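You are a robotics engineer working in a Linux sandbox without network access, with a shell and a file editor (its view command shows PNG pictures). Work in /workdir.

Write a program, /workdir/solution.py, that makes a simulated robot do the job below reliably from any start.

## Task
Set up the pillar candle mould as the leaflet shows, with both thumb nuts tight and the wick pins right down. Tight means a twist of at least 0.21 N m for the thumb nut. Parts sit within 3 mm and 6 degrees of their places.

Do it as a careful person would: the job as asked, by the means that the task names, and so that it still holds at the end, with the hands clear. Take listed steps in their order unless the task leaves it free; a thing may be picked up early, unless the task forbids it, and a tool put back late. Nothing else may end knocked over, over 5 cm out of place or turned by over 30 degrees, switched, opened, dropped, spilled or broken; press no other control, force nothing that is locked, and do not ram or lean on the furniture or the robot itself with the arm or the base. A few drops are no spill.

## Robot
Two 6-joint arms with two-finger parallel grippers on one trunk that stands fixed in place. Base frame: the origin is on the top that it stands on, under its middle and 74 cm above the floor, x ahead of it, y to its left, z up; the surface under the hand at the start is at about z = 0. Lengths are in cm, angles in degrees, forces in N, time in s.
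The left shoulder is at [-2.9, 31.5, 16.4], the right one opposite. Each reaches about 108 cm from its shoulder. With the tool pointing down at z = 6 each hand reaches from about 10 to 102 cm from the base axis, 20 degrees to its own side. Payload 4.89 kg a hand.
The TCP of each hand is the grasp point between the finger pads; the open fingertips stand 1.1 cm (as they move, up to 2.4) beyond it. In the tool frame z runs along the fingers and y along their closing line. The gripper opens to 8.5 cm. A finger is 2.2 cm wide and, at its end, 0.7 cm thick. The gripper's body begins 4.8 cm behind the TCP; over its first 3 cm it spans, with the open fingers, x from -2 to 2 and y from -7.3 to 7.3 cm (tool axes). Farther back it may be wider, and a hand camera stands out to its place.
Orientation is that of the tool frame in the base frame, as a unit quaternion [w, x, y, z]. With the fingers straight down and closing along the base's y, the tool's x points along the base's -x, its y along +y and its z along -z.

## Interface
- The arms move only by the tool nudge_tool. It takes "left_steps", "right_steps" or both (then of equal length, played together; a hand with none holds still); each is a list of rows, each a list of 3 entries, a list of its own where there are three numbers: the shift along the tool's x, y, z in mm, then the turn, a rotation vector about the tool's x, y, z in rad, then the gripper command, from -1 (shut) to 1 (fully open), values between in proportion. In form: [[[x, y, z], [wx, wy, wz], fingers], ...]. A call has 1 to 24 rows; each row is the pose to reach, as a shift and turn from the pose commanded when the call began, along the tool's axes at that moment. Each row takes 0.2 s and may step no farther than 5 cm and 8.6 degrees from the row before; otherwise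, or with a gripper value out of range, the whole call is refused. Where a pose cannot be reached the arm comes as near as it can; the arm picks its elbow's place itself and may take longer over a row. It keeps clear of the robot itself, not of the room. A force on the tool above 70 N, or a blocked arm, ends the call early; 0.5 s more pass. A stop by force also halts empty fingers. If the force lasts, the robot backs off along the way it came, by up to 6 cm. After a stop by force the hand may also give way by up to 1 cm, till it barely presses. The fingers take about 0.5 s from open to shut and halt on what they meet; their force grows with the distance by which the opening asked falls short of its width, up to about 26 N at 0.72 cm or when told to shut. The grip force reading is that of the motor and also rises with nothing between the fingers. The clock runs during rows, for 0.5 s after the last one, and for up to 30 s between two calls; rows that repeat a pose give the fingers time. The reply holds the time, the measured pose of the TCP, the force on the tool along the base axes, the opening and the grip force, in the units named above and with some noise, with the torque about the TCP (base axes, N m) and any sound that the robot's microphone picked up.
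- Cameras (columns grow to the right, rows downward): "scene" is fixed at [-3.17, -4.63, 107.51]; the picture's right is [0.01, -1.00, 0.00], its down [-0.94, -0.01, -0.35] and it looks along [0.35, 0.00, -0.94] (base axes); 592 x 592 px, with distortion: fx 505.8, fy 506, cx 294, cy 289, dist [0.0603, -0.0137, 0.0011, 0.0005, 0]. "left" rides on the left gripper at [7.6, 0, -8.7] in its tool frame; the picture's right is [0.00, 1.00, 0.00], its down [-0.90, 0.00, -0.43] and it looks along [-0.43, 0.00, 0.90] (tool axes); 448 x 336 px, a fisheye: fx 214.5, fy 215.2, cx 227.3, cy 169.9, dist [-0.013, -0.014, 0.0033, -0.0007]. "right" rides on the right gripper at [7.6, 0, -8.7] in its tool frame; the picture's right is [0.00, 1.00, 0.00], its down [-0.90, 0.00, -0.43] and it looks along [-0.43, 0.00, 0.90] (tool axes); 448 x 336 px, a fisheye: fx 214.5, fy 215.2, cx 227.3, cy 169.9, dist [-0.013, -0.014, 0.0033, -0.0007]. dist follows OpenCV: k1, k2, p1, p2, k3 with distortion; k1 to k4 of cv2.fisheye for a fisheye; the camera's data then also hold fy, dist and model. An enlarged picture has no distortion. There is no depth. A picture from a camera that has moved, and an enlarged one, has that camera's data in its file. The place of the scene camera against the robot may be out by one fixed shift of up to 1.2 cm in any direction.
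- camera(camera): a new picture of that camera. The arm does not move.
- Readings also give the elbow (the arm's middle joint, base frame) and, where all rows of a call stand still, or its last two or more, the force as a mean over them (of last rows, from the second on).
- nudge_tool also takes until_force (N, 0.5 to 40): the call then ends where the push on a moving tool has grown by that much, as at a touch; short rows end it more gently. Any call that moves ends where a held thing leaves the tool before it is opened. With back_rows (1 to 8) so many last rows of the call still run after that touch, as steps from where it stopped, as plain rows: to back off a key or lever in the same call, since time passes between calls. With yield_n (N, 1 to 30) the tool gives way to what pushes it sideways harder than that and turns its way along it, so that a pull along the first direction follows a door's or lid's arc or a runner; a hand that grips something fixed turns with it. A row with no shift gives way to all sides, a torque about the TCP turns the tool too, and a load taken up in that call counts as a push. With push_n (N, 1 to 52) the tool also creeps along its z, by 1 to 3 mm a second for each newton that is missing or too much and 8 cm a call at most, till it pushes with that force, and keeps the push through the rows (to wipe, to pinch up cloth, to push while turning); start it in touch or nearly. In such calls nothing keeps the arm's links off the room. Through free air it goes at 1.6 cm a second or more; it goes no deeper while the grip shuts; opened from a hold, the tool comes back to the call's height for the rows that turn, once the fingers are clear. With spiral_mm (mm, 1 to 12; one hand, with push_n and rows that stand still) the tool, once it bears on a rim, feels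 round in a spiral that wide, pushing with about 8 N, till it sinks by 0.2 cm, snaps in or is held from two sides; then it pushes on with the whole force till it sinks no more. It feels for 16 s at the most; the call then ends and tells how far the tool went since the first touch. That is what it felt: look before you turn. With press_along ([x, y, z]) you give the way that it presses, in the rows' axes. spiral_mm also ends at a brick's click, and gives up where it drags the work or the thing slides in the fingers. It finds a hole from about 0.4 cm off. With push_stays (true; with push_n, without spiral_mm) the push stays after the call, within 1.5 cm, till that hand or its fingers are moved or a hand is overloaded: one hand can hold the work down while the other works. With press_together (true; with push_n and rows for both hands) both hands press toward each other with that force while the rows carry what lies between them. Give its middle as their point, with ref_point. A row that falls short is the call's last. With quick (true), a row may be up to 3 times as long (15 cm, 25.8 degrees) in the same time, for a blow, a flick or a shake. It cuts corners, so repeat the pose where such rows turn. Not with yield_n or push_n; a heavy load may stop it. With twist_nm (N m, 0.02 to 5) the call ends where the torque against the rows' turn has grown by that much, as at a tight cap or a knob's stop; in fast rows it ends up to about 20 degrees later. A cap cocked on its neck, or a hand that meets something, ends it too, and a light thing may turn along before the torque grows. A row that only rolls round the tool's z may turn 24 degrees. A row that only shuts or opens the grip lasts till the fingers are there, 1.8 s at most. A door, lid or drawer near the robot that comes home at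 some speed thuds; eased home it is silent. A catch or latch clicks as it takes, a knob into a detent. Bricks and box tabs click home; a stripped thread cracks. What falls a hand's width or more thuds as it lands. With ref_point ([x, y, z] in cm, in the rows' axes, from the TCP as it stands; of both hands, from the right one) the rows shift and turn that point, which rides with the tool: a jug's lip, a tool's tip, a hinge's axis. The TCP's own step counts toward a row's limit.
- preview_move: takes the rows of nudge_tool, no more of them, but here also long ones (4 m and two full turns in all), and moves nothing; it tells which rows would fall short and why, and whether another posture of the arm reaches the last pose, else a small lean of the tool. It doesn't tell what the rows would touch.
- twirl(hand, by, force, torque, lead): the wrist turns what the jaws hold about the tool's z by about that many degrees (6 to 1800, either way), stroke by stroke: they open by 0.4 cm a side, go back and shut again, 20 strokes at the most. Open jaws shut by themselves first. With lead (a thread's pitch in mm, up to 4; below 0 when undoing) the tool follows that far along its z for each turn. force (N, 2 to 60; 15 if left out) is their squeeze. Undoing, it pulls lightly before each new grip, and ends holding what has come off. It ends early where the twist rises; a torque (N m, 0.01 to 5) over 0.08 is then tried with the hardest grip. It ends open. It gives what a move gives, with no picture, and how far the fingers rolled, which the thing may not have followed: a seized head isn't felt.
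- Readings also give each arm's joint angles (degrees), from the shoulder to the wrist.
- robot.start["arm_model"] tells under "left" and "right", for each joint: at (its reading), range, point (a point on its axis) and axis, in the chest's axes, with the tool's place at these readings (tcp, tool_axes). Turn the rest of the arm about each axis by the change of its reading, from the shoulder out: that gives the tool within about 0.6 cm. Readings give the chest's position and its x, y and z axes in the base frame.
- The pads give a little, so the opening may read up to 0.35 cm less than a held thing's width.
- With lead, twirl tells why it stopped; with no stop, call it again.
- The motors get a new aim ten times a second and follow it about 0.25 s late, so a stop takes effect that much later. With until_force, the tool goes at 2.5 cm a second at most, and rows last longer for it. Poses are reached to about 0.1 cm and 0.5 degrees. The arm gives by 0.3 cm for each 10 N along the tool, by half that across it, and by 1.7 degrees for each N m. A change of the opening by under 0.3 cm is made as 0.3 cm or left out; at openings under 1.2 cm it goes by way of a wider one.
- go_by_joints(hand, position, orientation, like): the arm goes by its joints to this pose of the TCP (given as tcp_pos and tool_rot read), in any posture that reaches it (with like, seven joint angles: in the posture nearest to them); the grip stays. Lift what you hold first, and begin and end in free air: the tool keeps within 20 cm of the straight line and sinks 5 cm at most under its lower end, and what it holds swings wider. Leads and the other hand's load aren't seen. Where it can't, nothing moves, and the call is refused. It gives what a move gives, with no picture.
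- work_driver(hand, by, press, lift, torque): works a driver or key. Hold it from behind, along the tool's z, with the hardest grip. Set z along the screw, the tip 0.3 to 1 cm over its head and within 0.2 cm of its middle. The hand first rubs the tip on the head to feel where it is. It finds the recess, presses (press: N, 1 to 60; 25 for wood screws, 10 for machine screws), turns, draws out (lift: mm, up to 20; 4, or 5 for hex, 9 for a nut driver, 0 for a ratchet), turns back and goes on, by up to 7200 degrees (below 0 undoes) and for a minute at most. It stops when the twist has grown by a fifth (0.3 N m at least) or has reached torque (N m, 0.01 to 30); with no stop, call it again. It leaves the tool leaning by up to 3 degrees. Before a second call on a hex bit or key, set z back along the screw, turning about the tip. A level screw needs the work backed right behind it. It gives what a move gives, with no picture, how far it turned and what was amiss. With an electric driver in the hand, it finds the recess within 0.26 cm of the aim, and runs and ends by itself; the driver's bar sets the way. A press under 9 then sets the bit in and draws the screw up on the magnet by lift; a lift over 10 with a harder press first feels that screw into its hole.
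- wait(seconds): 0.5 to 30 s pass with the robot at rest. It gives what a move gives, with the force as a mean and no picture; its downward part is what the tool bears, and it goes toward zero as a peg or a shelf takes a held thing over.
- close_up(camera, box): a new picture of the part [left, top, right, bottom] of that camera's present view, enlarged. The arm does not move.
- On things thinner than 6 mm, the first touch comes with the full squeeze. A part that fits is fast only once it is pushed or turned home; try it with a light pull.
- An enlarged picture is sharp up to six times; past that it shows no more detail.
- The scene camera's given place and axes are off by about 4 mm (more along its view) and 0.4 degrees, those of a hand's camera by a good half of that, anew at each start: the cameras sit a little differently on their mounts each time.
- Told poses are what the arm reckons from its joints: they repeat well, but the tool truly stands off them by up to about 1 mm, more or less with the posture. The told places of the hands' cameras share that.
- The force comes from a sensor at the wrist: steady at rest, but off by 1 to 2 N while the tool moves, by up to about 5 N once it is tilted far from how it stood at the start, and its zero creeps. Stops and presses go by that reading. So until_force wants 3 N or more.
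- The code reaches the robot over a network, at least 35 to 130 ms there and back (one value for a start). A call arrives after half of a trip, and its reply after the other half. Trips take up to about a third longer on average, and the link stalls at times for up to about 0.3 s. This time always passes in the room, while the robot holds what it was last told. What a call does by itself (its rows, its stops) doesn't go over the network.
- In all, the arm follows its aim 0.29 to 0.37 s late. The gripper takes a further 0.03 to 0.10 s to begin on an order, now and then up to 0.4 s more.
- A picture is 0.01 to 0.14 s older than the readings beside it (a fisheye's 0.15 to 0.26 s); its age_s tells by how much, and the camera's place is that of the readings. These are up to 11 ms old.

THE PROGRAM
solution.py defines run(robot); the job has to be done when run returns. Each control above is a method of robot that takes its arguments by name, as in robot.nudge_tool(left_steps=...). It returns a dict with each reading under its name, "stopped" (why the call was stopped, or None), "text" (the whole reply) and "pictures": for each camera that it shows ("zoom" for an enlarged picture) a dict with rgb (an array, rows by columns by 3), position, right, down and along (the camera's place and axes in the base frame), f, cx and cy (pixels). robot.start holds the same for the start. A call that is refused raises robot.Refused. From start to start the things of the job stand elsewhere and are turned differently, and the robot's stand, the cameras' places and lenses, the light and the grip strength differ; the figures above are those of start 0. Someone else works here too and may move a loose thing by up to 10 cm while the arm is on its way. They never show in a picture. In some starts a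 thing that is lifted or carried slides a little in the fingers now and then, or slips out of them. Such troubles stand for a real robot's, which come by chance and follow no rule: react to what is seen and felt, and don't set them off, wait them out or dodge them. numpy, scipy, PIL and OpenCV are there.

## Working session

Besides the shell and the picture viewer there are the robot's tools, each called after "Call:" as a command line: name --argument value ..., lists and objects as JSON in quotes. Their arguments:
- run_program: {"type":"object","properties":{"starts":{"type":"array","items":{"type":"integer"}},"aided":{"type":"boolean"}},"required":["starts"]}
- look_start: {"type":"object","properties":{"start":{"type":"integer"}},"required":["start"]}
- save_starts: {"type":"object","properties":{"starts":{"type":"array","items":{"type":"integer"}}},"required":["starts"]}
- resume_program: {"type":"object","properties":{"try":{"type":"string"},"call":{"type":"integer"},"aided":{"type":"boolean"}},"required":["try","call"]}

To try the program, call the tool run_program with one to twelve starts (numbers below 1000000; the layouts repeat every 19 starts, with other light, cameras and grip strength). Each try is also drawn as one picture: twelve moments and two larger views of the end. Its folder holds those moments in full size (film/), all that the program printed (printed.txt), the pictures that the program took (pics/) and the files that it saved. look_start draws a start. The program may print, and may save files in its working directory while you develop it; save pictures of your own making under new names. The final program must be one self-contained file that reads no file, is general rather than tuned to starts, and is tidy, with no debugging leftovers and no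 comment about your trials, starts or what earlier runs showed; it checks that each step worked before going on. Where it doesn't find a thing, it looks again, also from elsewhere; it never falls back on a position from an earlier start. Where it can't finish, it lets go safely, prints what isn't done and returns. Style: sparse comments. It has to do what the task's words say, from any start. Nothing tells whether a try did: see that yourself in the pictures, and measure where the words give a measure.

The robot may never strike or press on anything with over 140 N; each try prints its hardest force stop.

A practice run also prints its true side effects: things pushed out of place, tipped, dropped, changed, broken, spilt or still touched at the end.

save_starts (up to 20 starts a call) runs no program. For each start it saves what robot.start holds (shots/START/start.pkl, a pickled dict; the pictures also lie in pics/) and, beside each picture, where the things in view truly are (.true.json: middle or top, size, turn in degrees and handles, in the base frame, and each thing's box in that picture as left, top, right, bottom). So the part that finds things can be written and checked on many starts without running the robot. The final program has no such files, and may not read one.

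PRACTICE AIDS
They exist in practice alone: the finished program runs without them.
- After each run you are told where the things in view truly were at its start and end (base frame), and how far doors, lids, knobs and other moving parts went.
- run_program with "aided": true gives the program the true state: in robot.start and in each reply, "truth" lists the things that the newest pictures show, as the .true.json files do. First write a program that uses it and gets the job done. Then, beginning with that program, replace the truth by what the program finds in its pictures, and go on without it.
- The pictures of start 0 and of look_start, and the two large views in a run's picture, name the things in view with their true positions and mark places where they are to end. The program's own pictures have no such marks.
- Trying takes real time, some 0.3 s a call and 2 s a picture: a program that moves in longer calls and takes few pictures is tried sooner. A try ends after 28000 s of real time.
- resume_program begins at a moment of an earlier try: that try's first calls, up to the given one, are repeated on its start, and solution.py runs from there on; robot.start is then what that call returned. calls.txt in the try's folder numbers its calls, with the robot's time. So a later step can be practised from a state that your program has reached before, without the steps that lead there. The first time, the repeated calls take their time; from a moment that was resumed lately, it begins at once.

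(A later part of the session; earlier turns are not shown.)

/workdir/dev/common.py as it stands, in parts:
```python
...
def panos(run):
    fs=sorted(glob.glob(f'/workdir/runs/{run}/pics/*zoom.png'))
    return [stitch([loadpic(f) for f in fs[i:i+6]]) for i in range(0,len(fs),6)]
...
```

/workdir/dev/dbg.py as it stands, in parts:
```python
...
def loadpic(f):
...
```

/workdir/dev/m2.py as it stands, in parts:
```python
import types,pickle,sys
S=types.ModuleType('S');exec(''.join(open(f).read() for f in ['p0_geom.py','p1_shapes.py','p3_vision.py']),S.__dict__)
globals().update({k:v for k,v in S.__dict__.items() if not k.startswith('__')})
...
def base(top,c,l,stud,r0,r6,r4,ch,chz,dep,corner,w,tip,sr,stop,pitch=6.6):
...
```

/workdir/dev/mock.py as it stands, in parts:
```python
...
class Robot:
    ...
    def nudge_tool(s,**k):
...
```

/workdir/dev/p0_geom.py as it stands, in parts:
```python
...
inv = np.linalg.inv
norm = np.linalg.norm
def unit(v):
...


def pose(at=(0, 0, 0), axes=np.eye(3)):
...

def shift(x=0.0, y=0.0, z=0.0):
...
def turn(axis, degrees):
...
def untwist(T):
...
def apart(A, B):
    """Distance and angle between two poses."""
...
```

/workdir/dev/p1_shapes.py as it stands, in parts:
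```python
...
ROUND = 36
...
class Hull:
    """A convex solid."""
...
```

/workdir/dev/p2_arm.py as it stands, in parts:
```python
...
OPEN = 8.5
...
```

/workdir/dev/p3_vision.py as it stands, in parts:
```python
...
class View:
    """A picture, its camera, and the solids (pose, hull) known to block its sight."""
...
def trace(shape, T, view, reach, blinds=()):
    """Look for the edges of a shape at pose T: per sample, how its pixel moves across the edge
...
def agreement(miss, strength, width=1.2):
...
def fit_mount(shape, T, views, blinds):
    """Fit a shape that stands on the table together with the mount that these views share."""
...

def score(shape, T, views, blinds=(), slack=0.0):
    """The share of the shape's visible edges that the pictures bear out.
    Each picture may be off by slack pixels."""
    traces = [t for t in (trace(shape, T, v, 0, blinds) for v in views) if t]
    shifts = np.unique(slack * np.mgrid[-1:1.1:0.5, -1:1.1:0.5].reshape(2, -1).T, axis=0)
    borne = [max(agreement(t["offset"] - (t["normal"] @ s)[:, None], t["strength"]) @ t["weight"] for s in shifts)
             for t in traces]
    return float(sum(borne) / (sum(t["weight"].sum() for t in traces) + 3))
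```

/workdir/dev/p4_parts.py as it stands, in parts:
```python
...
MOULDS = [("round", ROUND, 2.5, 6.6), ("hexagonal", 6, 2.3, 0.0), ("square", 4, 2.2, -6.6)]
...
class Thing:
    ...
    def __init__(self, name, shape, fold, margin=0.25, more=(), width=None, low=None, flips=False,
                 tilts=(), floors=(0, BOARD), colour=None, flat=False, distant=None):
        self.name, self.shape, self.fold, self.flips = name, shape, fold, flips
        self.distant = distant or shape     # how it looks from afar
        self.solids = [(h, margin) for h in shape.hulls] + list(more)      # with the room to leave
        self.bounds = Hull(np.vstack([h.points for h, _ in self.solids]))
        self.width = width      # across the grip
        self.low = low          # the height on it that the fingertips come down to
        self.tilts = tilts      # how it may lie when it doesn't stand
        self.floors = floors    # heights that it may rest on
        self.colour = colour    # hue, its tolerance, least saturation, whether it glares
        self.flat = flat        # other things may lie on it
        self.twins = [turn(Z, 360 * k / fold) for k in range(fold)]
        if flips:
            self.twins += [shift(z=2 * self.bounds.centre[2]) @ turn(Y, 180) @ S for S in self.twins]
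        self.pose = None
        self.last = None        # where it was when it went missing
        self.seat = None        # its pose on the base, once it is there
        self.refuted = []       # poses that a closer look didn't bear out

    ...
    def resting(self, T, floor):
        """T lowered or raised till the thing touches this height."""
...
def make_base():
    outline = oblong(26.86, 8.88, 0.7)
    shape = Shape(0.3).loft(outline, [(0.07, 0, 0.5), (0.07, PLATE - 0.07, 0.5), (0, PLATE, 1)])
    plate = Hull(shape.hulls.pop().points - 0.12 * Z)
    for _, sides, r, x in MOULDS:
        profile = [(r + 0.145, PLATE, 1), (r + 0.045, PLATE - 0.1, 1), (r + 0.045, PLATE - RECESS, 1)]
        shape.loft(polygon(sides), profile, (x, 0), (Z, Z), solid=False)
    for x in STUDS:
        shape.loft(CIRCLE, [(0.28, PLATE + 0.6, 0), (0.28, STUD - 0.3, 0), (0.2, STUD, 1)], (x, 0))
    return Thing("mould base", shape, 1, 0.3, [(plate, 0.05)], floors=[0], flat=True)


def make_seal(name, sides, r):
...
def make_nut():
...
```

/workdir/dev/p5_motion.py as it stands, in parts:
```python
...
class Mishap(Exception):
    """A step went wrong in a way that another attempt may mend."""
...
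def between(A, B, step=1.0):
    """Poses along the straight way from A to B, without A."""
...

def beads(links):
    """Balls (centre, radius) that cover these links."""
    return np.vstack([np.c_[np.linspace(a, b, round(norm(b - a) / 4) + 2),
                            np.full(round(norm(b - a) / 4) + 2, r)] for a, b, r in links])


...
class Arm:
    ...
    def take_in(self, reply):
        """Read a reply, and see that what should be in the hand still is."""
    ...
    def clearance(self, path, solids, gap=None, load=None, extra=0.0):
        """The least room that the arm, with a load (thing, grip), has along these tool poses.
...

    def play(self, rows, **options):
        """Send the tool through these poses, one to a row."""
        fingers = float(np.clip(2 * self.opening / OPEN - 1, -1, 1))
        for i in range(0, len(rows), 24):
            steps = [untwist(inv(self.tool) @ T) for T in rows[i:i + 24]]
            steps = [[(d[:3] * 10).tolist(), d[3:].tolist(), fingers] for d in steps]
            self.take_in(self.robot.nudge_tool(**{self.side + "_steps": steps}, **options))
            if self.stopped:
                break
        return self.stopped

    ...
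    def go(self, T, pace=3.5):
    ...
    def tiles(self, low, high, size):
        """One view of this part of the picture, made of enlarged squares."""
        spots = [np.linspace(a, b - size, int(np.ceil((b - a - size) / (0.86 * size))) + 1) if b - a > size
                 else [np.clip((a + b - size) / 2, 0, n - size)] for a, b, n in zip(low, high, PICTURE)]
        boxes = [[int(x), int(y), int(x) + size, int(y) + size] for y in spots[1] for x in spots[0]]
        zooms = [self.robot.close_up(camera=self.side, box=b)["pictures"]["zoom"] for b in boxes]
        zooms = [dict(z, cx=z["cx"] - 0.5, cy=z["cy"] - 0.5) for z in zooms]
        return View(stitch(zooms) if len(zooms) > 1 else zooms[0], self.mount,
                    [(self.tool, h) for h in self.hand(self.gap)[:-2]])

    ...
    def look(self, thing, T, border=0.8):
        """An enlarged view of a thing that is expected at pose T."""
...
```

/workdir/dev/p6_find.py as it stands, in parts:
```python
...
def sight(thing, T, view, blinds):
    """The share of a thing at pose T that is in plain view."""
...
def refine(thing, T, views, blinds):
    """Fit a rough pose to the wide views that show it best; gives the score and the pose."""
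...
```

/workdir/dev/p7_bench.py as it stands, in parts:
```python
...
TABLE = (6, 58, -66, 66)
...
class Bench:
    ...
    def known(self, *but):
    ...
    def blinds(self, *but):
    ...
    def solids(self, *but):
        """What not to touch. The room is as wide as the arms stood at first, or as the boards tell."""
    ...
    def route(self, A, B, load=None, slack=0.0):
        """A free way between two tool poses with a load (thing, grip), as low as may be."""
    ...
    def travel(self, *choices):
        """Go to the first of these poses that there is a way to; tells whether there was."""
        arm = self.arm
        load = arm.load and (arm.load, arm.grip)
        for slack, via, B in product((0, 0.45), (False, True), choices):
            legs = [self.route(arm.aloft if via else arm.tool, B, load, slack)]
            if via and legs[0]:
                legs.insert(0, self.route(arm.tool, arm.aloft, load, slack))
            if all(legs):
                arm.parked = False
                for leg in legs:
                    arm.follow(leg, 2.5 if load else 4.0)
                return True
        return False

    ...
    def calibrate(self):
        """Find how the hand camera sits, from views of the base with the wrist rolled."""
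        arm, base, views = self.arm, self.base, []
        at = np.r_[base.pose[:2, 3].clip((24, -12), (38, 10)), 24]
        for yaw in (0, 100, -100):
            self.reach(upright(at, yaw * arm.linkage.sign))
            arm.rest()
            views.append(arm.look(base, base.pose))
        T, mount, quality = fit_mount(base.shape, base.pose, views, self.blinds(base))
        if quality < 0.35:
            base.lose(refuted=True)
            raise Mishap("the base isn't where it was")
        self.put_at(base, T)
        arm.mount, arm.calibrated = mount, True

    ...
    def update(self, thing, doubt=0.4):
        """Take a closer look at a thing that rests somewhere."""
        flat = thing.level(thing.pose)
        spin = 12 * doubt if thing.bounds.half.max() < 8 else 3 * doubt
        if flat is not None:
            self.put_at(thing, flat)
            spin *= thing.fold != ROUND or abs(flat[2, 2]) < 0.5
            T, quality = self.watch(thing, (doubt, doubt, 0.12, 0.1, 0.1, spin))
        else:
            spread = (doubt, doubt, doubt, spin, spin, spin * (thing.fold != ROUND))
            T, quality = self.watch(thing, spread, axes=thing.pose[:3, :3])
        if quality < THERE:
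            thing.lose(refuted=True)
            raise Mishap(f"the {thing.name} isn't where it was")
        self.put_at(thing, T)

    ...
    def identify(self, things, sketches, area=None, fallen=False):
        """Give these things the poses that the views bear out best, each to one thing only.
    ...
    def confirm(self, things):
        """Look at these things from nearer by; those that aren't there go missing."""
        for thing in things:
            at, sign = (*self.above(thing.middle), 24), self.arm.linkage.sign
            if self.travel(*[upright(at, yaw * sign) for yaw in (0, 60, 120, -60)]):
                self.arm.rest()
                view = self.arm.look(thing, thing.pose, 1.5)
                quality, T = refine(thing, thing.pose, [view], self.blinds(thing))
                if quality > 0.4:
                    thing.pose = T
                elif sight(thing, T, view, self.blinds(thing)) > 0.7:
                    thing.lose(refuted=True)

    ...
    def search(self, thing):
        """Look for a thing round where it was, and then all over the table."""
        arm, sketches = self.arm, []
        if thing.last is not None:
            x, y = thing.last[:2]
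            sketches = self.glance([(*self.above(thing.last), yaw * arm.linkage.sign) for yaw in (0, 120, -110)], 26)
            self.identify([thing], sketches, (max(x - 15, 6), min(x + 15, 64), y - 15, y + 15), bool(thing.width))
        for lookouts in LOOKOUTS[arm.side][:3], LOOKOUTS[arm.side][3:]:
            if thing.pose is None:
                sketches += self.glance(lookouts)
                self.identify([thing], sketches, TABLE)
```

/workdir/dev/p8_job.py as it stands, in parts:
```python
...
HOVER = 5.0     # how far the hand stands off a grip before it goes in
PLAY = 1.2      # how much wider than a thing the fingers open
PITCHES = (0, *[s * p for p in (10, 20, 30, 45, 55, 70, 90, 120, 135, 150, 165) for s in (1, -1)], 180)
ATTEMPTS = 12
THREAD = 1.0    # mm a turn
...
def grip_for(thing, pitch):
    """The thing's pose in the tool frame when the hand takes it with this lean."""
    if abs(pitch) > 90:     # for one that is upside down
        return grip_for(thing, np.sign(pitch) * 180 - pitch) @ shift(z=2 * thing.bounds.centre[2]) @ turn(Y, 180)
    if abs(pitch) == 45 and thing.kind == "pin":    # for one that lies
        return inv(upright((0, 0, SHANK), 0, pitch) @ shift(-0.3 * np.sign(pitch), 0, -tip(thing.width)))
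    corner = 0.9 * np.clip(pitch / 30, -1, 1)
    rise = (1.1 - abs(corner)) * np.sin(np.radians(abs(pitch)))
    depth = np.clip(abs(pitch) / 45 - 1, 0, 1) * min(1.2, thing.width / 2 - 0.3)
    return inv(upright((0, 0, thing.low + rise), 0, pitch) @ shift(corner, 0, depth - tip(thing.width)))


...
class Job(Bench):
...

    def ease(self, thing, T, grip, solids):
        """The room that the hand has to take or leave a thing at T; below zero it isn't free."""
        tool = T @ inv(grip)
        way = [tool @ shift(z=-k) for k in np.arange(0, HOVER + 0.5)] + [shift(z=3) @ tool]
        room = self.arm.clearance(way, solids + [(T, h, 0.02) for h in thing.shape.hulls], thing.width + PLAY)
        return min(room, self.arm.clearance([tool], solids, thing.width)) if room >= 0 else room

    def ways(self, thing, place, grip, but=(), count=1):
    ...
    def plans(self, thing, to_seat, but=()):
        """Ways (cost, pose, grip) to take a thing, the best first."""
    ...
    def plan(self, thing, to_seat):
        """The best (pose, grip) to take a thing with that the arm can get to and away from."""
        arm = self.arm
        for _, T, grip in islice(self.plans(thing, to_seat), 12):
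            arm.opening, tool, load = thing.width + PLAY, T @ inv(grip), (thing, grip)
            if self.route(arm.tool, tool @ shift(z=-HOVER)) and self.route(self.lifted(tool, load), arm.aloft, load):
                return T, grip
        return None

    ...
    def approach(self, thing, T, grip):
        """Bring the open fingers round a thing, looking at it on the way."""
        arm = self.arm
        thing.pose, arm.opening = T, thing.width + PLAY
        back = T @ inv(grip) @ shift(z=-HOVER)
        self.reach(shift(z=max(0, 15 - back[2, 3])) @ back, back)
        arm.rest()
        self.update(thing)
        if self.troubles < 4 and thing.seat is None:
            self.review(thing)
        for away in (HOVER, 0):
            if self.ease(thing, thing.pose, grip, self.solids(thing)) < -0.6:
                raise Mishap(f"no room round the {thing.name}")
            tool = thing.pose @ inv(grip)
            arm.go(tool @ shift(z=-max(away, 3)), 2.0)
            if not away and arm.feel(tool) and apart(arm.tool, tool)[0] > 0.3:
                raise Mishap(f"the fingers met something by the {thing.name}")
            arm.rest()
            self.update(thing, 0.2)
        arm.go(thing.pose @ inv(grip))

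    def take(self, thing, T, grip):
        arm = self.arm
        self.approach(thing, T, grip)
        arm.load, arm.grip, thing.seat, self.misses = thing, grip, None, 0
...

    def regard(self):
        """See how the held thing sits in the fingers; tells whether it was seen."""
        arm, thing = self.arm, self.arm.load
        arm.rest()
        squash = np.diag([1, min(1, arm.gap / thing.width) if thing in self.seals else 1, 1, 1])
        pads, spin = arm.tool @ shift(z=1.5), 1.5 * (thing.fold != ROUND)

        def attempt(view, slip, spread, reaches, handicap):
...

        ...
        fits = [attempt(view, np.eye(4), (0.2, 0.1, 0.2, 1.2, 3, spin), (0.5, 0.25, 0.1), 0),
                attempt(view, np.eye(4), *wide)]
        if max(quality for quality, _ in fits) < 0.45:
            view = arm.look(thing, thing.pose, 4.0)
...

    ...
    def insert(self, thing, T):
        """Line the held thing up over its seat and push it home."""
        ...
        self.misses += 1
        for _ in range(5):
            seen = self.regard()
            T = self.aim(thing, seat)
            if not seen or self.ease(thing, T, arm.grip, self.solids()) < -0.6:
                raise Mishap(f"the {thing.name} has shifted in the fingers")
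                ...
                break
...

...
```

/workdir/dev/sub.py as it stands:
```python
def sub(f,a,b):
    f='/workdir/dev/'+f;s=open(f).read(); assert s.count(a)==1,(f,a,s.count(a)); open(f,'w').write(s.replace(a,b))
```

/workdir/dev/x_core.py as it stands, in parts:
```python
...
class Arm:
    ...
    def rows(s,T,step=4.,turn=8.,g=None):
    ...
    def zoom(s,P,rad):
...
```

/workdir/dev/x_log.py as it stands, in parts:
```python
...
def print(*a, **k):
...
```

View /tmp/a.png

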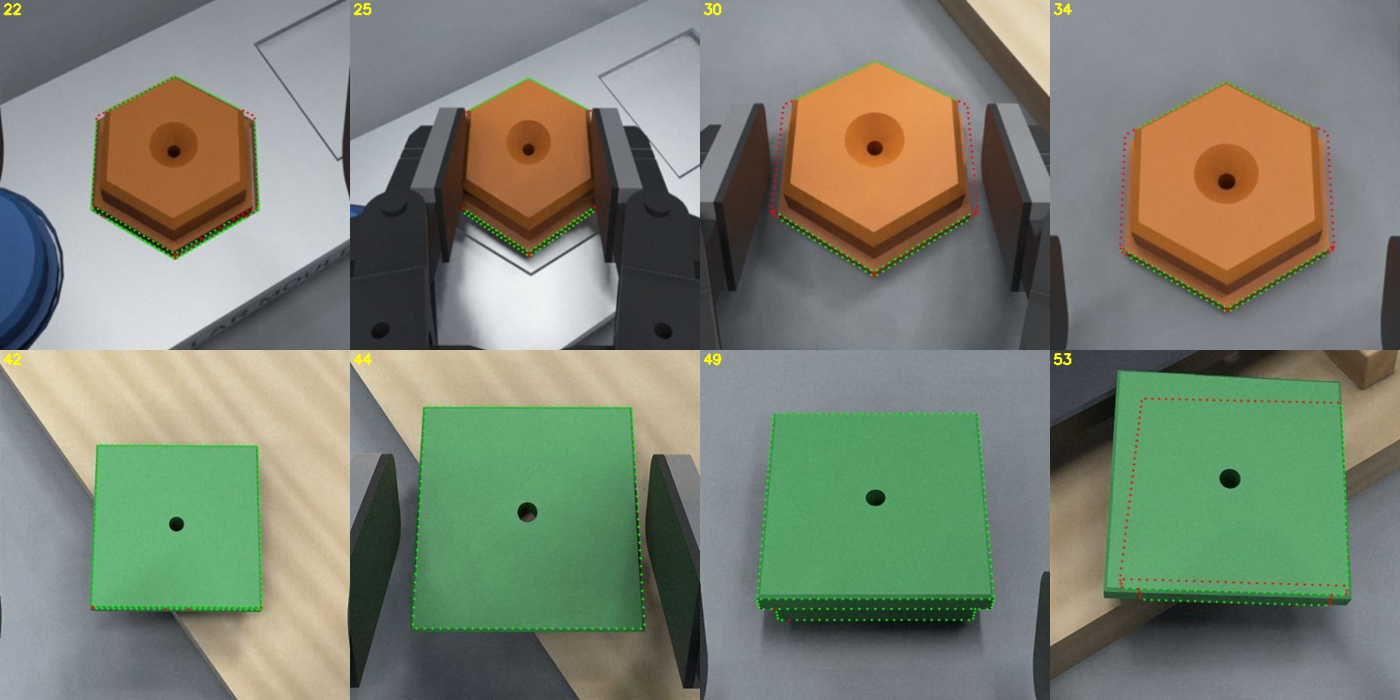

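```bash
cd /workdir/dev; cp -r /workdir/dev /workdir/dev_bak6; python3 - <<'E'
from sub import sub
# z bias
sub('p4_parts.py','plate = Hull(shape.hulls.pop().points - 0.12 * Z)','plate = Hull(shape.hulls.pop().points * [1, 1, 0.92])')
sub('p7_bench.py','fit_mount(base.shape, base.pose, views,','fit_mount(base.shape, base.resting(base.pose, 0), views,')
# preview
sub('p5_motion.py','''    def play(self, rows, **options):
        """Send the tool through these poses, one to a row."""
        fingers = float(np.clip(2 * self.opening / OPEN - 1, -1, 1))
        for i in range(0, len(rows), 24):
            steps = [untwist(inv(self.tool) @ T) for T in rows[i:i + 24]]
            steps = [[(d[:3] * 10).tolist(), d[3:].tolist(), fingers] for d in steps]
            self.take_in(self.robot.nudge_tool(**{self.side + "_steps": steps}, **options))
''','''    def steps(self, rows):
        """These poses as the robot takes them."""
        fingers, steps, last = float(np.clip(2 * self.opening / OPEN - 1, -1, 1)), [], np.zeros(3)
        for d in [untwist(inv(self.tool) @ T) for T in rows]:
            last = min(d[3:], d[3:] - 2 * np.pi * unit(d[3:]), key=lambda w: norm(w - last))
            steps.append([(d[:3] * 10).tolist(), last.tolist(), fingers])
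        return {self.side + "_steps": steps}

    def manages(self, path):
        """Whether the robot reckons that the arm can follow this path from where it is."""
        try:
            return "short" not in self.robot.preview_move(**self.steps(outline([self.tool, *path])))["text"]
        except self.robot.Refused:
            return True

    def play(self, rows, **options):
        """Send the tool through these poses, one to a row."""
        for i in range(0, len(rows), 24):
            self.take_in(self.robot.nudge_tool(**self.steps(rows[i:i + 24]), **options))
''')
sub('p5_motion.py','''def beads(links):''','''def outline(path, count=24):
    """The few poses that trace a path best, without its first."""
    points = np.array([np.r_[T[:3, 3], 12 * T[:3, 0], 12 * T[:3, 2]] for T in path])
    keep = [0, len(path) - 1]
    for _ in range(count - 1):
        line = np.array([np.interp(range(len(path)), keep, column[keep]) for column in points.T])
        keep = sorted({*keep, int(norm(points - line.T, axis=1).argmax())})
    return [path[k] for k in keep[1:]]


def beads(links):''')
sub('p7_bench.py','''            if all(legs):
''','''            if all(legs) and (slack or arm.manages(sum(legs, []))):
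''')
sub('p8_job.py','''        for _, T, grip in islice(self.plans(thing, to_seat), 12):
            arm.opening, tool, load = thing.width + PLAY, T @ inv(grip), (thing, grip)
            if self.route(arm.tool, tool @ shift(z=-HOVER)) and self.route(self.lifted(tool, load), arm.aloft, load):
                return T, grip
''','''        for _, T, grip in islice(self.plans(thing, to_seat), 24):
            arm.opening, tool, load = thing.width + PLAY, T @ inv(grip), (thing, grip)
            hover, lifted = tool @ shift(z=-HOVER), self.lifted(tool, load)
            there = self.route(arm.tool, hover)
            back = there and self.route(lifted, arm.aloft, load)
            if back and arm.manages(there + between(hover, shift(z=-0.2) @ tool) + between(tool, lifted) + back):
                return T, grip
''')
# arrival + tolerance
sub('p8_job.py','''    def ease(self, thing, T, grip, solids):
        """The room that the hand has to take or leave a thing at T; below zero it isn't free."""
        tool = T @ inv(grip)
        way = [tool @ shift(z=-k) for k in np.arange(0, HOVER + 0.5)] + [shift(z=3) @ tool]
        room = self.arm.clearance(way, solids + [(T, h, 0.02) for h in thing.shape.hulls], thing.width + PLAY)
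        return min(room, self.arm.clearance([tool], solids, thing.width)) if room >= 0 else room
''','''    def ease(self, thing, T, grip, solids, extra=0.0):
        """The room that the hand has to take or leave a thing at T; below zero it isn't free."""
        tool, itself = T @ inv(grip), [(T, h, 0.02) for h in thing.shape.hulls]
        way = [tool @ shift(z=-k) for k in np.arange(0, HOVER + 0.5)] + [shift(z=3) @ tool]
        room = self.arm.clearance(way, solids + itself, thing.width + PLAY, extra=extra)
        return min(room, self.arm.clearance([tool], solids, thing.width, extra=extra)) if room >= 0 else room
''')
sub('p8_job.py','self.ease(thing, thing.pose, grip, self.solids(thing)) < -0.6','self.ease(thing, thing.pose, grip, self.solids(thing), -0.15) < -0.6')
sub('p8_job.py','self.ease(thing, T, arm.grip, self.solids()) < -0.6','self.ease(thing, T, arm.grip, self.solids(), -0.15) < -0.6')
sub('p8_job.py','''        arm.go(thing.pose @ inv(grip))

    def take''','''        arm.go(thing.pose @ inv(grip))
        if apart(arm.tool, thing.pose @ inv(grip))[0] > 0.35:
            raise Mishap(f"the hand fell short of the {thing.name}")

    def take''')
sub('p7_bench.py','spread = (doubt, doubt, doubt, spin, spin, spin * (thing.fold != ROUND))','spread = (doubt, doubt, doubt, spin, spin, spin * (thing.fold < 12))')
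sub('p8_job.py','ATTEMPTS = 12','ATTEMPTS = 24')
# pin regard
sub('p8_job.py','''    def regard(self):
        """See how the held thing sits in the fingers; tells whether it was seen."""''','''    def regard(self, trust=-1.0):
        """See how the held thing sits in the fingers; tells whether it was seen.
        A new pose has to score better by trust than the one that is known."""''')
sub('p8_job.py','''                attempt(view, np.eye(4), *wide)]
''','''                attempt(view, np.eye(4), *wide), attempt(view, np.eye(4), wide[0], (), -trust)]
''')
sub('p8_job.py','''        for _ in range(5):
            seen = self.regard()
''','''        for again in range(5):
            seen = self.regard(0.12 if pin and again else -1)    # a pin's tip hardly shows against the bar
''')
# which way up
sub('p3_vision.py','''def score(shape, T, views, blinds=(), slack=0.0):''','''def evidence(shape, T, view, blinds):
    """How much edge a pose explains, less what it expects in vain."""
    t = trace(shape, T, view, 0, blinds)
    return (agreement(t["offset"], t["strength"]) - 0.4) @ t["weight"] if t else 0.0


def score(shape, T, views, blinds=(), slack=0.0):''')
sub('p4_parts.py','''        if flips:
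            self.twins += [shift(z=2 * self.bounds.centre[2]) @ turn(Y, 180) @ S for S in self.twins]
''','''        self.flip = shift(z=2 * self.bounds.centre[2]) @ turn(Y, 180)
        if flips:
            self.twins += [self.flip @ S for S in self.twins]
''')
sub('p8_job.py','''return grip_for(thing, np.sign(pitch) * 180 - pitch) @ shift(z=2 * thing.bounds.centre[2]) @ turn(Y, 180)''','''return grip_for(thing, np.sign(pitch) * 180 - pitch) @ thing.flip''')
sub('p7_bench.py','''        """Look at these things from nearer by; those that aren't there go missing."""''','''        """Look from nearer by whether these things are there, and which way up."""''')
sub('p7_bench.py','''                view = self.arm.look(thing, thing.pose, 1.5)
                quality, T = refine(thing, thing.pose, [view], self.blinds(thing))
                if quality > 0.4:
                    thing.pose = T
                elif sight(thing, T, view, self.blinds(thing)) > 0.7:
''','''                view, blinds = self.arm.look(thing, thing.pose, 1.5), self.blinds(thing)
                guesses = [thing.pose] + [shift(z=z) @ thing.pose @ thing.flip
                                          for z in (-0.5, 0, 0.5) if 180 in thing.tilts]
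                quality, T = max((refine(thing, P, [view], blinds) for P in guesses),
                                 key=lambda f: evidence(thing.shape, f[1], view, blinds))
                if quality > 0.35:
                    thing.pose = T
                elif sight(thing, T, view, blinds) > 0.7:
''')
sub('p7_bench.py','''                self.identify([thing], sketches, TABLE)
''','''                self.identify([thing], sketches, TABLE)
        if thing.pose is not None and 180 in thing.tilts:
            self.confirm([thing])
''')
E
grep -n "surveyed\|def survey" -A0 p*.py; cat > /tmp/t.py <<'E'
import sys; sys.path.insert(0,'/workdir/dev')
from common import *
import re
def pic(run,call):
    calls=[l.split() for l in open(f'/workdir/runs/{run}/calls.txt')]
    zs=sorted(glob.glob(f'/workdir/runs/{run}/pics/*zoom.png'));cl=[int(c[0]) for c in calls if c[-1]=='close_up']
    z=loadpic(zs[cl.index(call)]);return View(dict(z,cx=z['cx']-.5,cy=z['cy']-.5),np.eye(4))
for run,call,t,P in [('016_start65',218,make_seal(*MOULDS[1][:3]),pose((26.49,-7.12,3.02))@turn(Z,-134+180)@turn(Y,180)),
   ('016_start69',468,make_seal(*MOULDS[2][:3]),pose((37.8,19.65,3.1))@turn(Z,144)@turn(Y,180)),
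   ('016_start69',503,make_seal(*MOULDS[2][:3]),pose((44.12,12.1,1.8))@turn(Z,90)@turn(Y,180)),
   ('016_start72',984,make_nut(),pose((36.37,41.52,.2))),('016_start72',692,make_nut(),pose((27.49,-32.08,1.7))),
   ('015_start49',724,make_nut(),pose((38.78,-32.42,1.3)))]:
    v=pic(run,call);o=[]
    for G in [P]+[shift(z=z)@P@t.flip for z in(-.5,0,.5)]:
        q,T=refine(t,G,[v],[]);o.append(f'up{T[2,2]:.1f} q{q:.2f} e{evidence(t.shape,T,v,[]):.0f}')
    print(run,t.name,o)
E
python3 /tmp/t.py
```

```text
p7_bench.py:237:    def survey(self):
--
p8_job.py:51:        self.surveyed = set()
--
p8_job.py:374:        if not self.arm.load and self.arm not in self.surveyed:
--
p8_job.py:376:            self.surveyed.add(self.arm)
016_start65 hexagonal seal ['up-1.0 q0.00 e0', 'up1.0 q0.00 e0', 'up1.0 q0.00 e0', 'up1.0 q0.00 e0']
016_start69 square seal ['up-1.0 q0.69 e43', 'up1.0 q0.31 e-4', 'up1.0 q0.31 e-1', 'up0.9 q0.32 e4']
016_start69 square seal ['up-1.0 q0.58 e39', 'up0.9 q0.32 e3', 'up1.0 q0.34 e11', 'up1.0 q0.39 e34']
016_start72 thumb nut ['up1.0 q0.00 e0', 'up-1.0 q0.00 e0', 'up-1.0 q0.00 e0', 'up-1.0 q0.00 e0']
016_start72 thumb nut ['up1.0 q0.00 e0', 'up-1.0 q0.00 e0', 'up-1.0 q0.00 e0', 'up-1.0 q0.00 e0']
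015_start49 thumb nut ['up1.0 q0.00 e0', 'up-1.0 q0.00 e0', 'up-1.0 q0.00 e0', 'up-1.0 q0.00 e0']
```

```bash
cd /workdir; ls dev; wc -l dev/p*.py; cat dev/build.sh
```

```text
build.sh
common.py
d1.py
d2.py
d3.py
d4.py
d5.py
d6.py
d7.py
d8.py
dbg.py
l.py
l2.py
lg.py
m1.py
m2.py
m3.py
m4.py
mc.py
mc2.py
mc3.py
mkp.py
mock.py
p0_geom.py
p1_shapes.py
p2_arm.py
p3_vision.py
p4_parts.py
p5_motion.py
p6_find.py
p7_bench.py
p8_job.py
runmock.sh
sub.py
t1.py
t2.py
t3.py
t4.py
t5.py
t6.py
vs.py
why.py
x1.py
x2.py
x3.py
x4.py
x4a.py
x5.py
x6.py
x7.py
x_aid.py
x_core.py
x_drop.py
x_log.py
   73 dev/p0_geom.py
  119 dev/p1_shapes.py
   92 dev/p2_arm.py
  197 dev/p3_vision.py
  154 dev/p4_parts.py
  215 dev/p5_motion.py
  157 dev/p6_find.py
  267 dev/p7_bench.py
  555 dev/p8_job.py
 1829 total
#!/bin/bash
# build.sh [extra files...]
cd /workdir/dev; cat p[0-9]*.py "$@" > ../solution.py; python3 -m py_compile ../solution.py
## context 5
parks fixed, travel via aloft, route detour, lifted(), restings(); mock OK on all layouts.
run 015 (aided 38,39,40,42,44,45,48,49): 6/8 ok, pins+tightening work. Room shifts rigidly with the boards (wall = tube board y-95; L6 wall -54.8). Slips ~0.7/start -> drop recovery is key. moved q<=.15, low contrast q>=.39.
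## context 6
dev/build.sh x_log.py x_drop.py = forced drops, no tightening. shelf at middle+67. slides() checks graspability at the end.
```

```bash
cd /workdir; cat dev/p0*.py dev/p1*.py dev/p2*.py
```

```text
from functools import cached_property, lru_cache
from itertools import islice, product, takewhile

import cv2
import numpy as np
from scipy.spatial import ConvexHull
from scipy.spatial.transform import Rotation

# Lengths are in cm, angles in degrees, poses are 4 x 4 matrices.

X, Y, Z = np.eye(3)
inv = np.linalg.inv
norm = np.linalg.norm


def unit(v):
    v = np.asarray(v, float)
    return v / (norm(v, axis=-1, keepdims=True) + 1e-12)


def pose(at=(0, 0, 0), axes=np.eye(3)):
    T = np.eye(4)
    T[:3, :3], T[:3, 3] = axes, at
    return T


def shift(x=0.0, y=0.0, z=0.0):
    return pose((x, y, z))


def turn(axis, degrees):
    return pose(axes=cv2.Rodrigues(unit(axis) * np.radians(degrees))[0])


def twist(d):
    """The pose made of a shift d[:3] and a rotation vector d[3:]."""
    return pose(d[:3], cv2.Rodrigues(np.array(d[3:], float))[0])


def untwist(T):
    return np.r_[T[:3, 3], Rotation.from_matrix(T[:3, :3]).as_rotvec()]


def apply(T, points):
    return points @ T[:3, :3].T + T[:3, 3]


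def angle(a, b):
    return np.degrees(np.arccos(np.clip(np.dot(unit(a), unit(b)), -1, 1)))


def apart(A, B):
    """Distance and angle between two poses."""
    d = untwist(inv(A) @ B)
    return norm(d[:3]), np.degrees(norm(d[3:]))


def heading(T):
    return np.degrees(np.arctan2(T[1, 0], T[0, 0]))


def about(T, motion):
    """T after a motion given in base axes about T's own origin."""
    return pose(T[:3, 3] + motion[:3, 3], motion[:3, :3] @ T[:3, :3])


def align(a, b):
    """The smallest turn that takes direction a to direction b."""
    axis = np.cross(a, b)
    if norm(axis) < 1e-9:
        axis = np.cross(a, (0.6, 0.48, 0.64))
    return turn(axis, angle(a, b))


# ---------------------------------------------------------------- shapes

ROUND = 36
SMOOTH, CREASE, HOLLOW = range(3)


def polygon(sides):
    """Outline by half width, with flats facing along y."""
    a = (np.arange(sides) + 0.5) * 2 * np.pi / sides + np.pi / 2
    return lambda r: np.c_[np.cos(a), np.sin(a)] * r / np.cos(np.pi / sides)


def oblong(length, width, corner):
    """Outline of a rounded rectangle by its outward offset."""
    a = np.radians((np.arange(4)[:, None] * 90 + np.linspace(0, 90, 4)).ravel())
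    signs = np.repeat([[1, 1], [-1, 1], [-1, -1], [1, -1]], 4, axis=0)
    centres = signs * [length / 2 - corner, width / 2 - corner]
    return lambda r: centres + np.c_[np.cos(a), np.sin(a)] * (corner + r)


class Hull:
    """A convex solid."""

    def __init__(self, points):
        self.points = np.asarray(points, float)
        planes = np.unique(ConvexHull(self.points).equations.round(5), axis=0)
        self.normals, self.offsets = planes[:, :3], planes[:, 3]
        low, high = self.points.min(0), self.points.max(0)
        self.centre, self.half = (low + high) / 2, (high - low) / 2

    def distance(self, points):
        return (points @ self.normals.T + self.offsets).max(axis=-1)

    def at_least(self, points):
        """The distance to the box round it."""
        return norm(np.maximum(np.abs(points - self.centre) - self.half, 0), axis=-1)

    def hides(self, points, eye, grow):
        a = points @ self.normals.T + self.offsets - grow
        b = eye @ self.normals.T + self.offsets - grow
        t = a / np.where(np.abs(a - b) < 1e-9, 1e-9, a - b)
        enter = np.where(a > b, t, 0).max(axis=1).clip(0, None)
        leave = np.where(a < b, t, 1).min(axis=1).clip(None, 1)
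        return enter < leave


def box(x, y, z):
    return Hull([(a, b, c) for a in x for b in y for c in z])


class Shape:
    """Samples along the edges of a thing, and convex solids that fill it."""

    def __init__(self, step):
        self.step = step
        self.rows = np.zeros((0, 14))
        self.hulls = []

    def edge(self, a, b, face1, face2, sort, weight):
        n = max(1, round(norm(b - a) / self.step))
        points = a + (np.arange(n)[:, None] + 0.5) / n * (b - a)
        share = min(1.0, norm(b - a) / n / self.step)
        rest = np.r_[unit(b - a), face1, face2, sort, weight * share]
        self.rows = np.vstack([self.rows, np.c_[points, np.tile(rest, (n, 1))]])

    def loft(self, outline, profile, at=(0, 0), ends=(-Z, Z), solid=True, sides=1.0):
        """Sweep a profile of (radius, height, weight of that edge) round an outline."""
        rings = [np.c_[outline(r) + at, np.full(len(outline(r)), z)] for r, z, _ in profile]
        along = np.roll(rings[0], -1, axis=0) - rings[0]
        faces = [unit(np.cross(along, b - a)) for a, b in zip(rings, rings[1:])]
        caps = [np.tile(e, (len(along), 1)) for e in ends]
        beside = [caps[0], *faces, caps[1]]
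        count = len(along)
        for i, ring in enumerate(rings):
            for k in range(count if profile[i][2] else 0):
                a, b = beside[i][k], beside[i + 1][k]
                sort = HOLLOW if np.cross(a, b) @ along[k] > 1e-6 else CREASE
                self.edge(ring[k], ring[(k + 1) % count], a, b, sort, profile[i][2])
        for i, face in enumerate(faces):
            upright = abs(face[0, 2]) < 0.3 and profile[i + 1][1] - profile[i][1] > 0.3
            for k in range(count if upright and sides else 0):
                self.edge(rings[i][k], rings[i + 1][k], face[k - 1], face[k],
                          CREASE if count <= 6 else SMOOTH, sides)
        if solid:
            self.hulls.append(Hull(np.vstack(rings)))
        return self

    def hole(self, outline, radius, height, at=(0, 0), up=1, weight=1.0):
        return self.loft(outline, [(radius, height, weight)], at, (up * Z, up * Z), solid=False)

    def plus(self, other, T):
        """This shape together with another one at pose T."""
        both, rows = Shape(self.step), other.rows.copy()
        rows[:, :12] = (rows[:, :12].reshape(-1, 3) @ T[:3, :3].T).reshape(-1, 12)
        rows[:, :3] += T[:3, 3]
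        both.rows = np.vstack([self.rows, rows])
        both.hulls = self.hulls + [Hull(apply(T, h.points)) for h in other.hulls]
        return both

    @cached_property
    def sparse(self):
        """A few of the samples."""
        rows = self.rows[np.random.default_rng(0).permutation(len(self.rows))]
        smooth = rows[:, 12] == SMOOTH
        share = min(1, 200 / (~smooth).sum())
        return np.vstack([part[:int(share * len(part))] for part in (rows[smooth], rows[~smooth])])

    def seen(self, eye, rows=None):
        """The edge samples that an eye at this place (in the shape's frame) sees."""
        rows = self.rows if rows is None else rows
        to_eye = eye - rows[:, :3]
        front1 = (rows[:, 6:9] * to_eye).sum(1) > 0
        front2 = (rows[:, 9:12] * to_eye).sum(1) > 0
        shows = [front1 != front2, front1 | front2, front1 & front2]
        rows = rows[np.choose(rows[:, 12].astype(int), shows)]
        for hull in self.hulls:
            rows = rows[~hull.hides(rows[:, :3], eye, -0.02)]
        return rows

# ---------------------------------------------------------------- arms

DOWN = pose(axes=np.diag([-1.0, 1.0, -1.0]))
UPPER_ARM, FOREARM, WRIST_OFFSET, WRIST, HAND = 42.5, 39.2, 13.4, 10.0, 24.2
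OPEN = 8.5


def upright(at, yaw=0.0, pitch=0.0):
    """A tool pose with the fingers down; at yaw 0 the camera looks along x."""
    return pose(at) @ turn(Z, yaw) @ DOWN @ turn(Y, pitch)


def tip(gap):
    """How far the fingertips stand beyond the TCP."""
    return np.sqrt(5.7 ** 2 - (gap / 2 - 0.6) ** 2) - 3.28


@lru_cache(maxsize=None)
def hand(gap):
    """Boxes round the hand in the tool frame; the camera's come last."""
    t, h = tip(gap), gap / 2
    fingers = [box((-x, x), (s * y0, s * y1), z) for s in (-1, 1) for x, y0, y1, z in [
        (1.1, h, h + 0.7, (t - 3.8, t)),
        (0.8, h + 0.7, h + 1.3, (t - 3.8, t - 0.65)),
        (1.4, h + 0.2, h + 3.3, (t - 5.8, t - 3.8)),
        (1.9, h + 0.2, 5.3 + h / 2, (-4.8, -3.0))]]
    return fingers + [box((-2, 2), (-7.3, 7.3), (-10, -4.8)),
                      box((-3.8, 3.8), (-3.8, 3.8), (-17, -10)),
                      box((-5.3, -3), (-2, 2), (-12, -8.2)),
                      box((3, 8), (-1.3, 1.3), (-14, -11)),
                      box((6.4, 9.9), (-1.5, 1.5), (-11.8, -8.4))]


class Linkage:
    """Kinematics of one arm in its elbow-up, wrist-down posture."""

    def __init__(self, start, side):
        model = start["arm_model"][side]
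        self.shoulder = np.add(model["point"][0], start["chest position"])
        self.sign = 1 if side == "left" else -1
        self.limits = np.delete(model["range"], 2, axis=0) + [4, -4]

    def frame(self, j1):
        a = np.radians(-self.sign * j1)
        return np.array([np.cos(a), np.sin(a), 0]), np.array([-np.sin(a), np.cos(a), 0])

    def joints(self, T):
        """The joint angles for this tool pose, or None."""
        z = T[:3, 2]
        w = T[:3, 3] - HAND * z - self.shoulder
        if np.hypot(w[0], w[1]) < WRIST_OFFSET + 3:
            return None
        along = np.sqrt(w[0] ** 2 + w[1] ** 2 - WRIST_OFFSET ** 2)
        j1 = -np.degrees(self.sign * np.arctan2(w[1], w[0]) + np.arctan2(WRIST_OFFSET, along))
        e, n = self.frame(j1)
        if abs(z @ n) > 0.93:
            return None
        axis = unit(np.cross(z, n))
        a, b = along - WRIST * (axis @ e), w[2] - WRIST * axis[2]
        bend = (a * a + b * b - UPPER_ARM ** 2 - FOREARM ** 2) / (2 * UPPER_ARM * FOREARM)
        if abs(bend) > 0.97:
            return None
        j3 = np.arccos(bend)
        j2 = np.arctan2(a, b) - np.arctan2(FOREARM * np.sin(j3), UPPER_ARM + FOREARM * bend)
        j4 = j2 + j3 - np.arctan2(-axis[2], axis @ e)
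        j5 = np.pi / 2 + self.sign * np.arcsin(z @ n)
        j6 = np.arctan2(self.sign * np.cross(axis, T[:3, 0]) @ z, -axis @ T[:3, 0])
        q = np.r_[j1, np.degrees([j2, j3, j4, j5, j6])]
        return q if ((q > self.limits[:, 0]) & (q < self.limits[:, 1])).all() else None

    def chain(self, q):
        """The tool pose, and the links as (start, end, radius), at these joint angles."""
        e, n = self.frame(q[0])
        side = -self.sign * n
        j2, j23, a, j5, j6 = np.radians([q[1], q[1] + q[2], q[1] + q[2] - q[3], q[4] - 90, q[5]])
        elbow = self.shoulder + UPPER_ARM * (np.sin(j2) * e + np.cos(j2) * Z)
        wrist = elbow + FOREARM * (np.sin(j23) * e + np.cos(j23) * Z)
        axis = np.cos(a) * e - np.sin(a) * Z
        centre = wrist + WRIST_OFFSET * side + WRIST * axis
        z = np.cos(j5) * np.cross(n, axis) + self.sign * np.sin(j5) * n
        x = -np.cos(j6) * axis + self.sign * np.sin(j6) * np.cross(z, axis)
        links = [(self.shoulder * [1, 1, 0], self.shoulder, 7.0),
                 (self.shoulder, self.shoulder + 14 * side, 8.6),
                 (self.shoulder + 13.8 * side, elbow + 13.8 * side, 6.0),
                 (elbow + 16 * side, elbow, 6.5),
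                 (elbow, wrist, 5.0),
                 (wrist - 2 * side, wrist + 15 * side, 4.8),
                 (centre - 12 * axis, centre, 4.8),
                 (centre - 2 * z, centre + 7 * z, 4.5)]
        return pose(centre + HAND * z, np.c_[x, np.cross(z, x), z]), links
```

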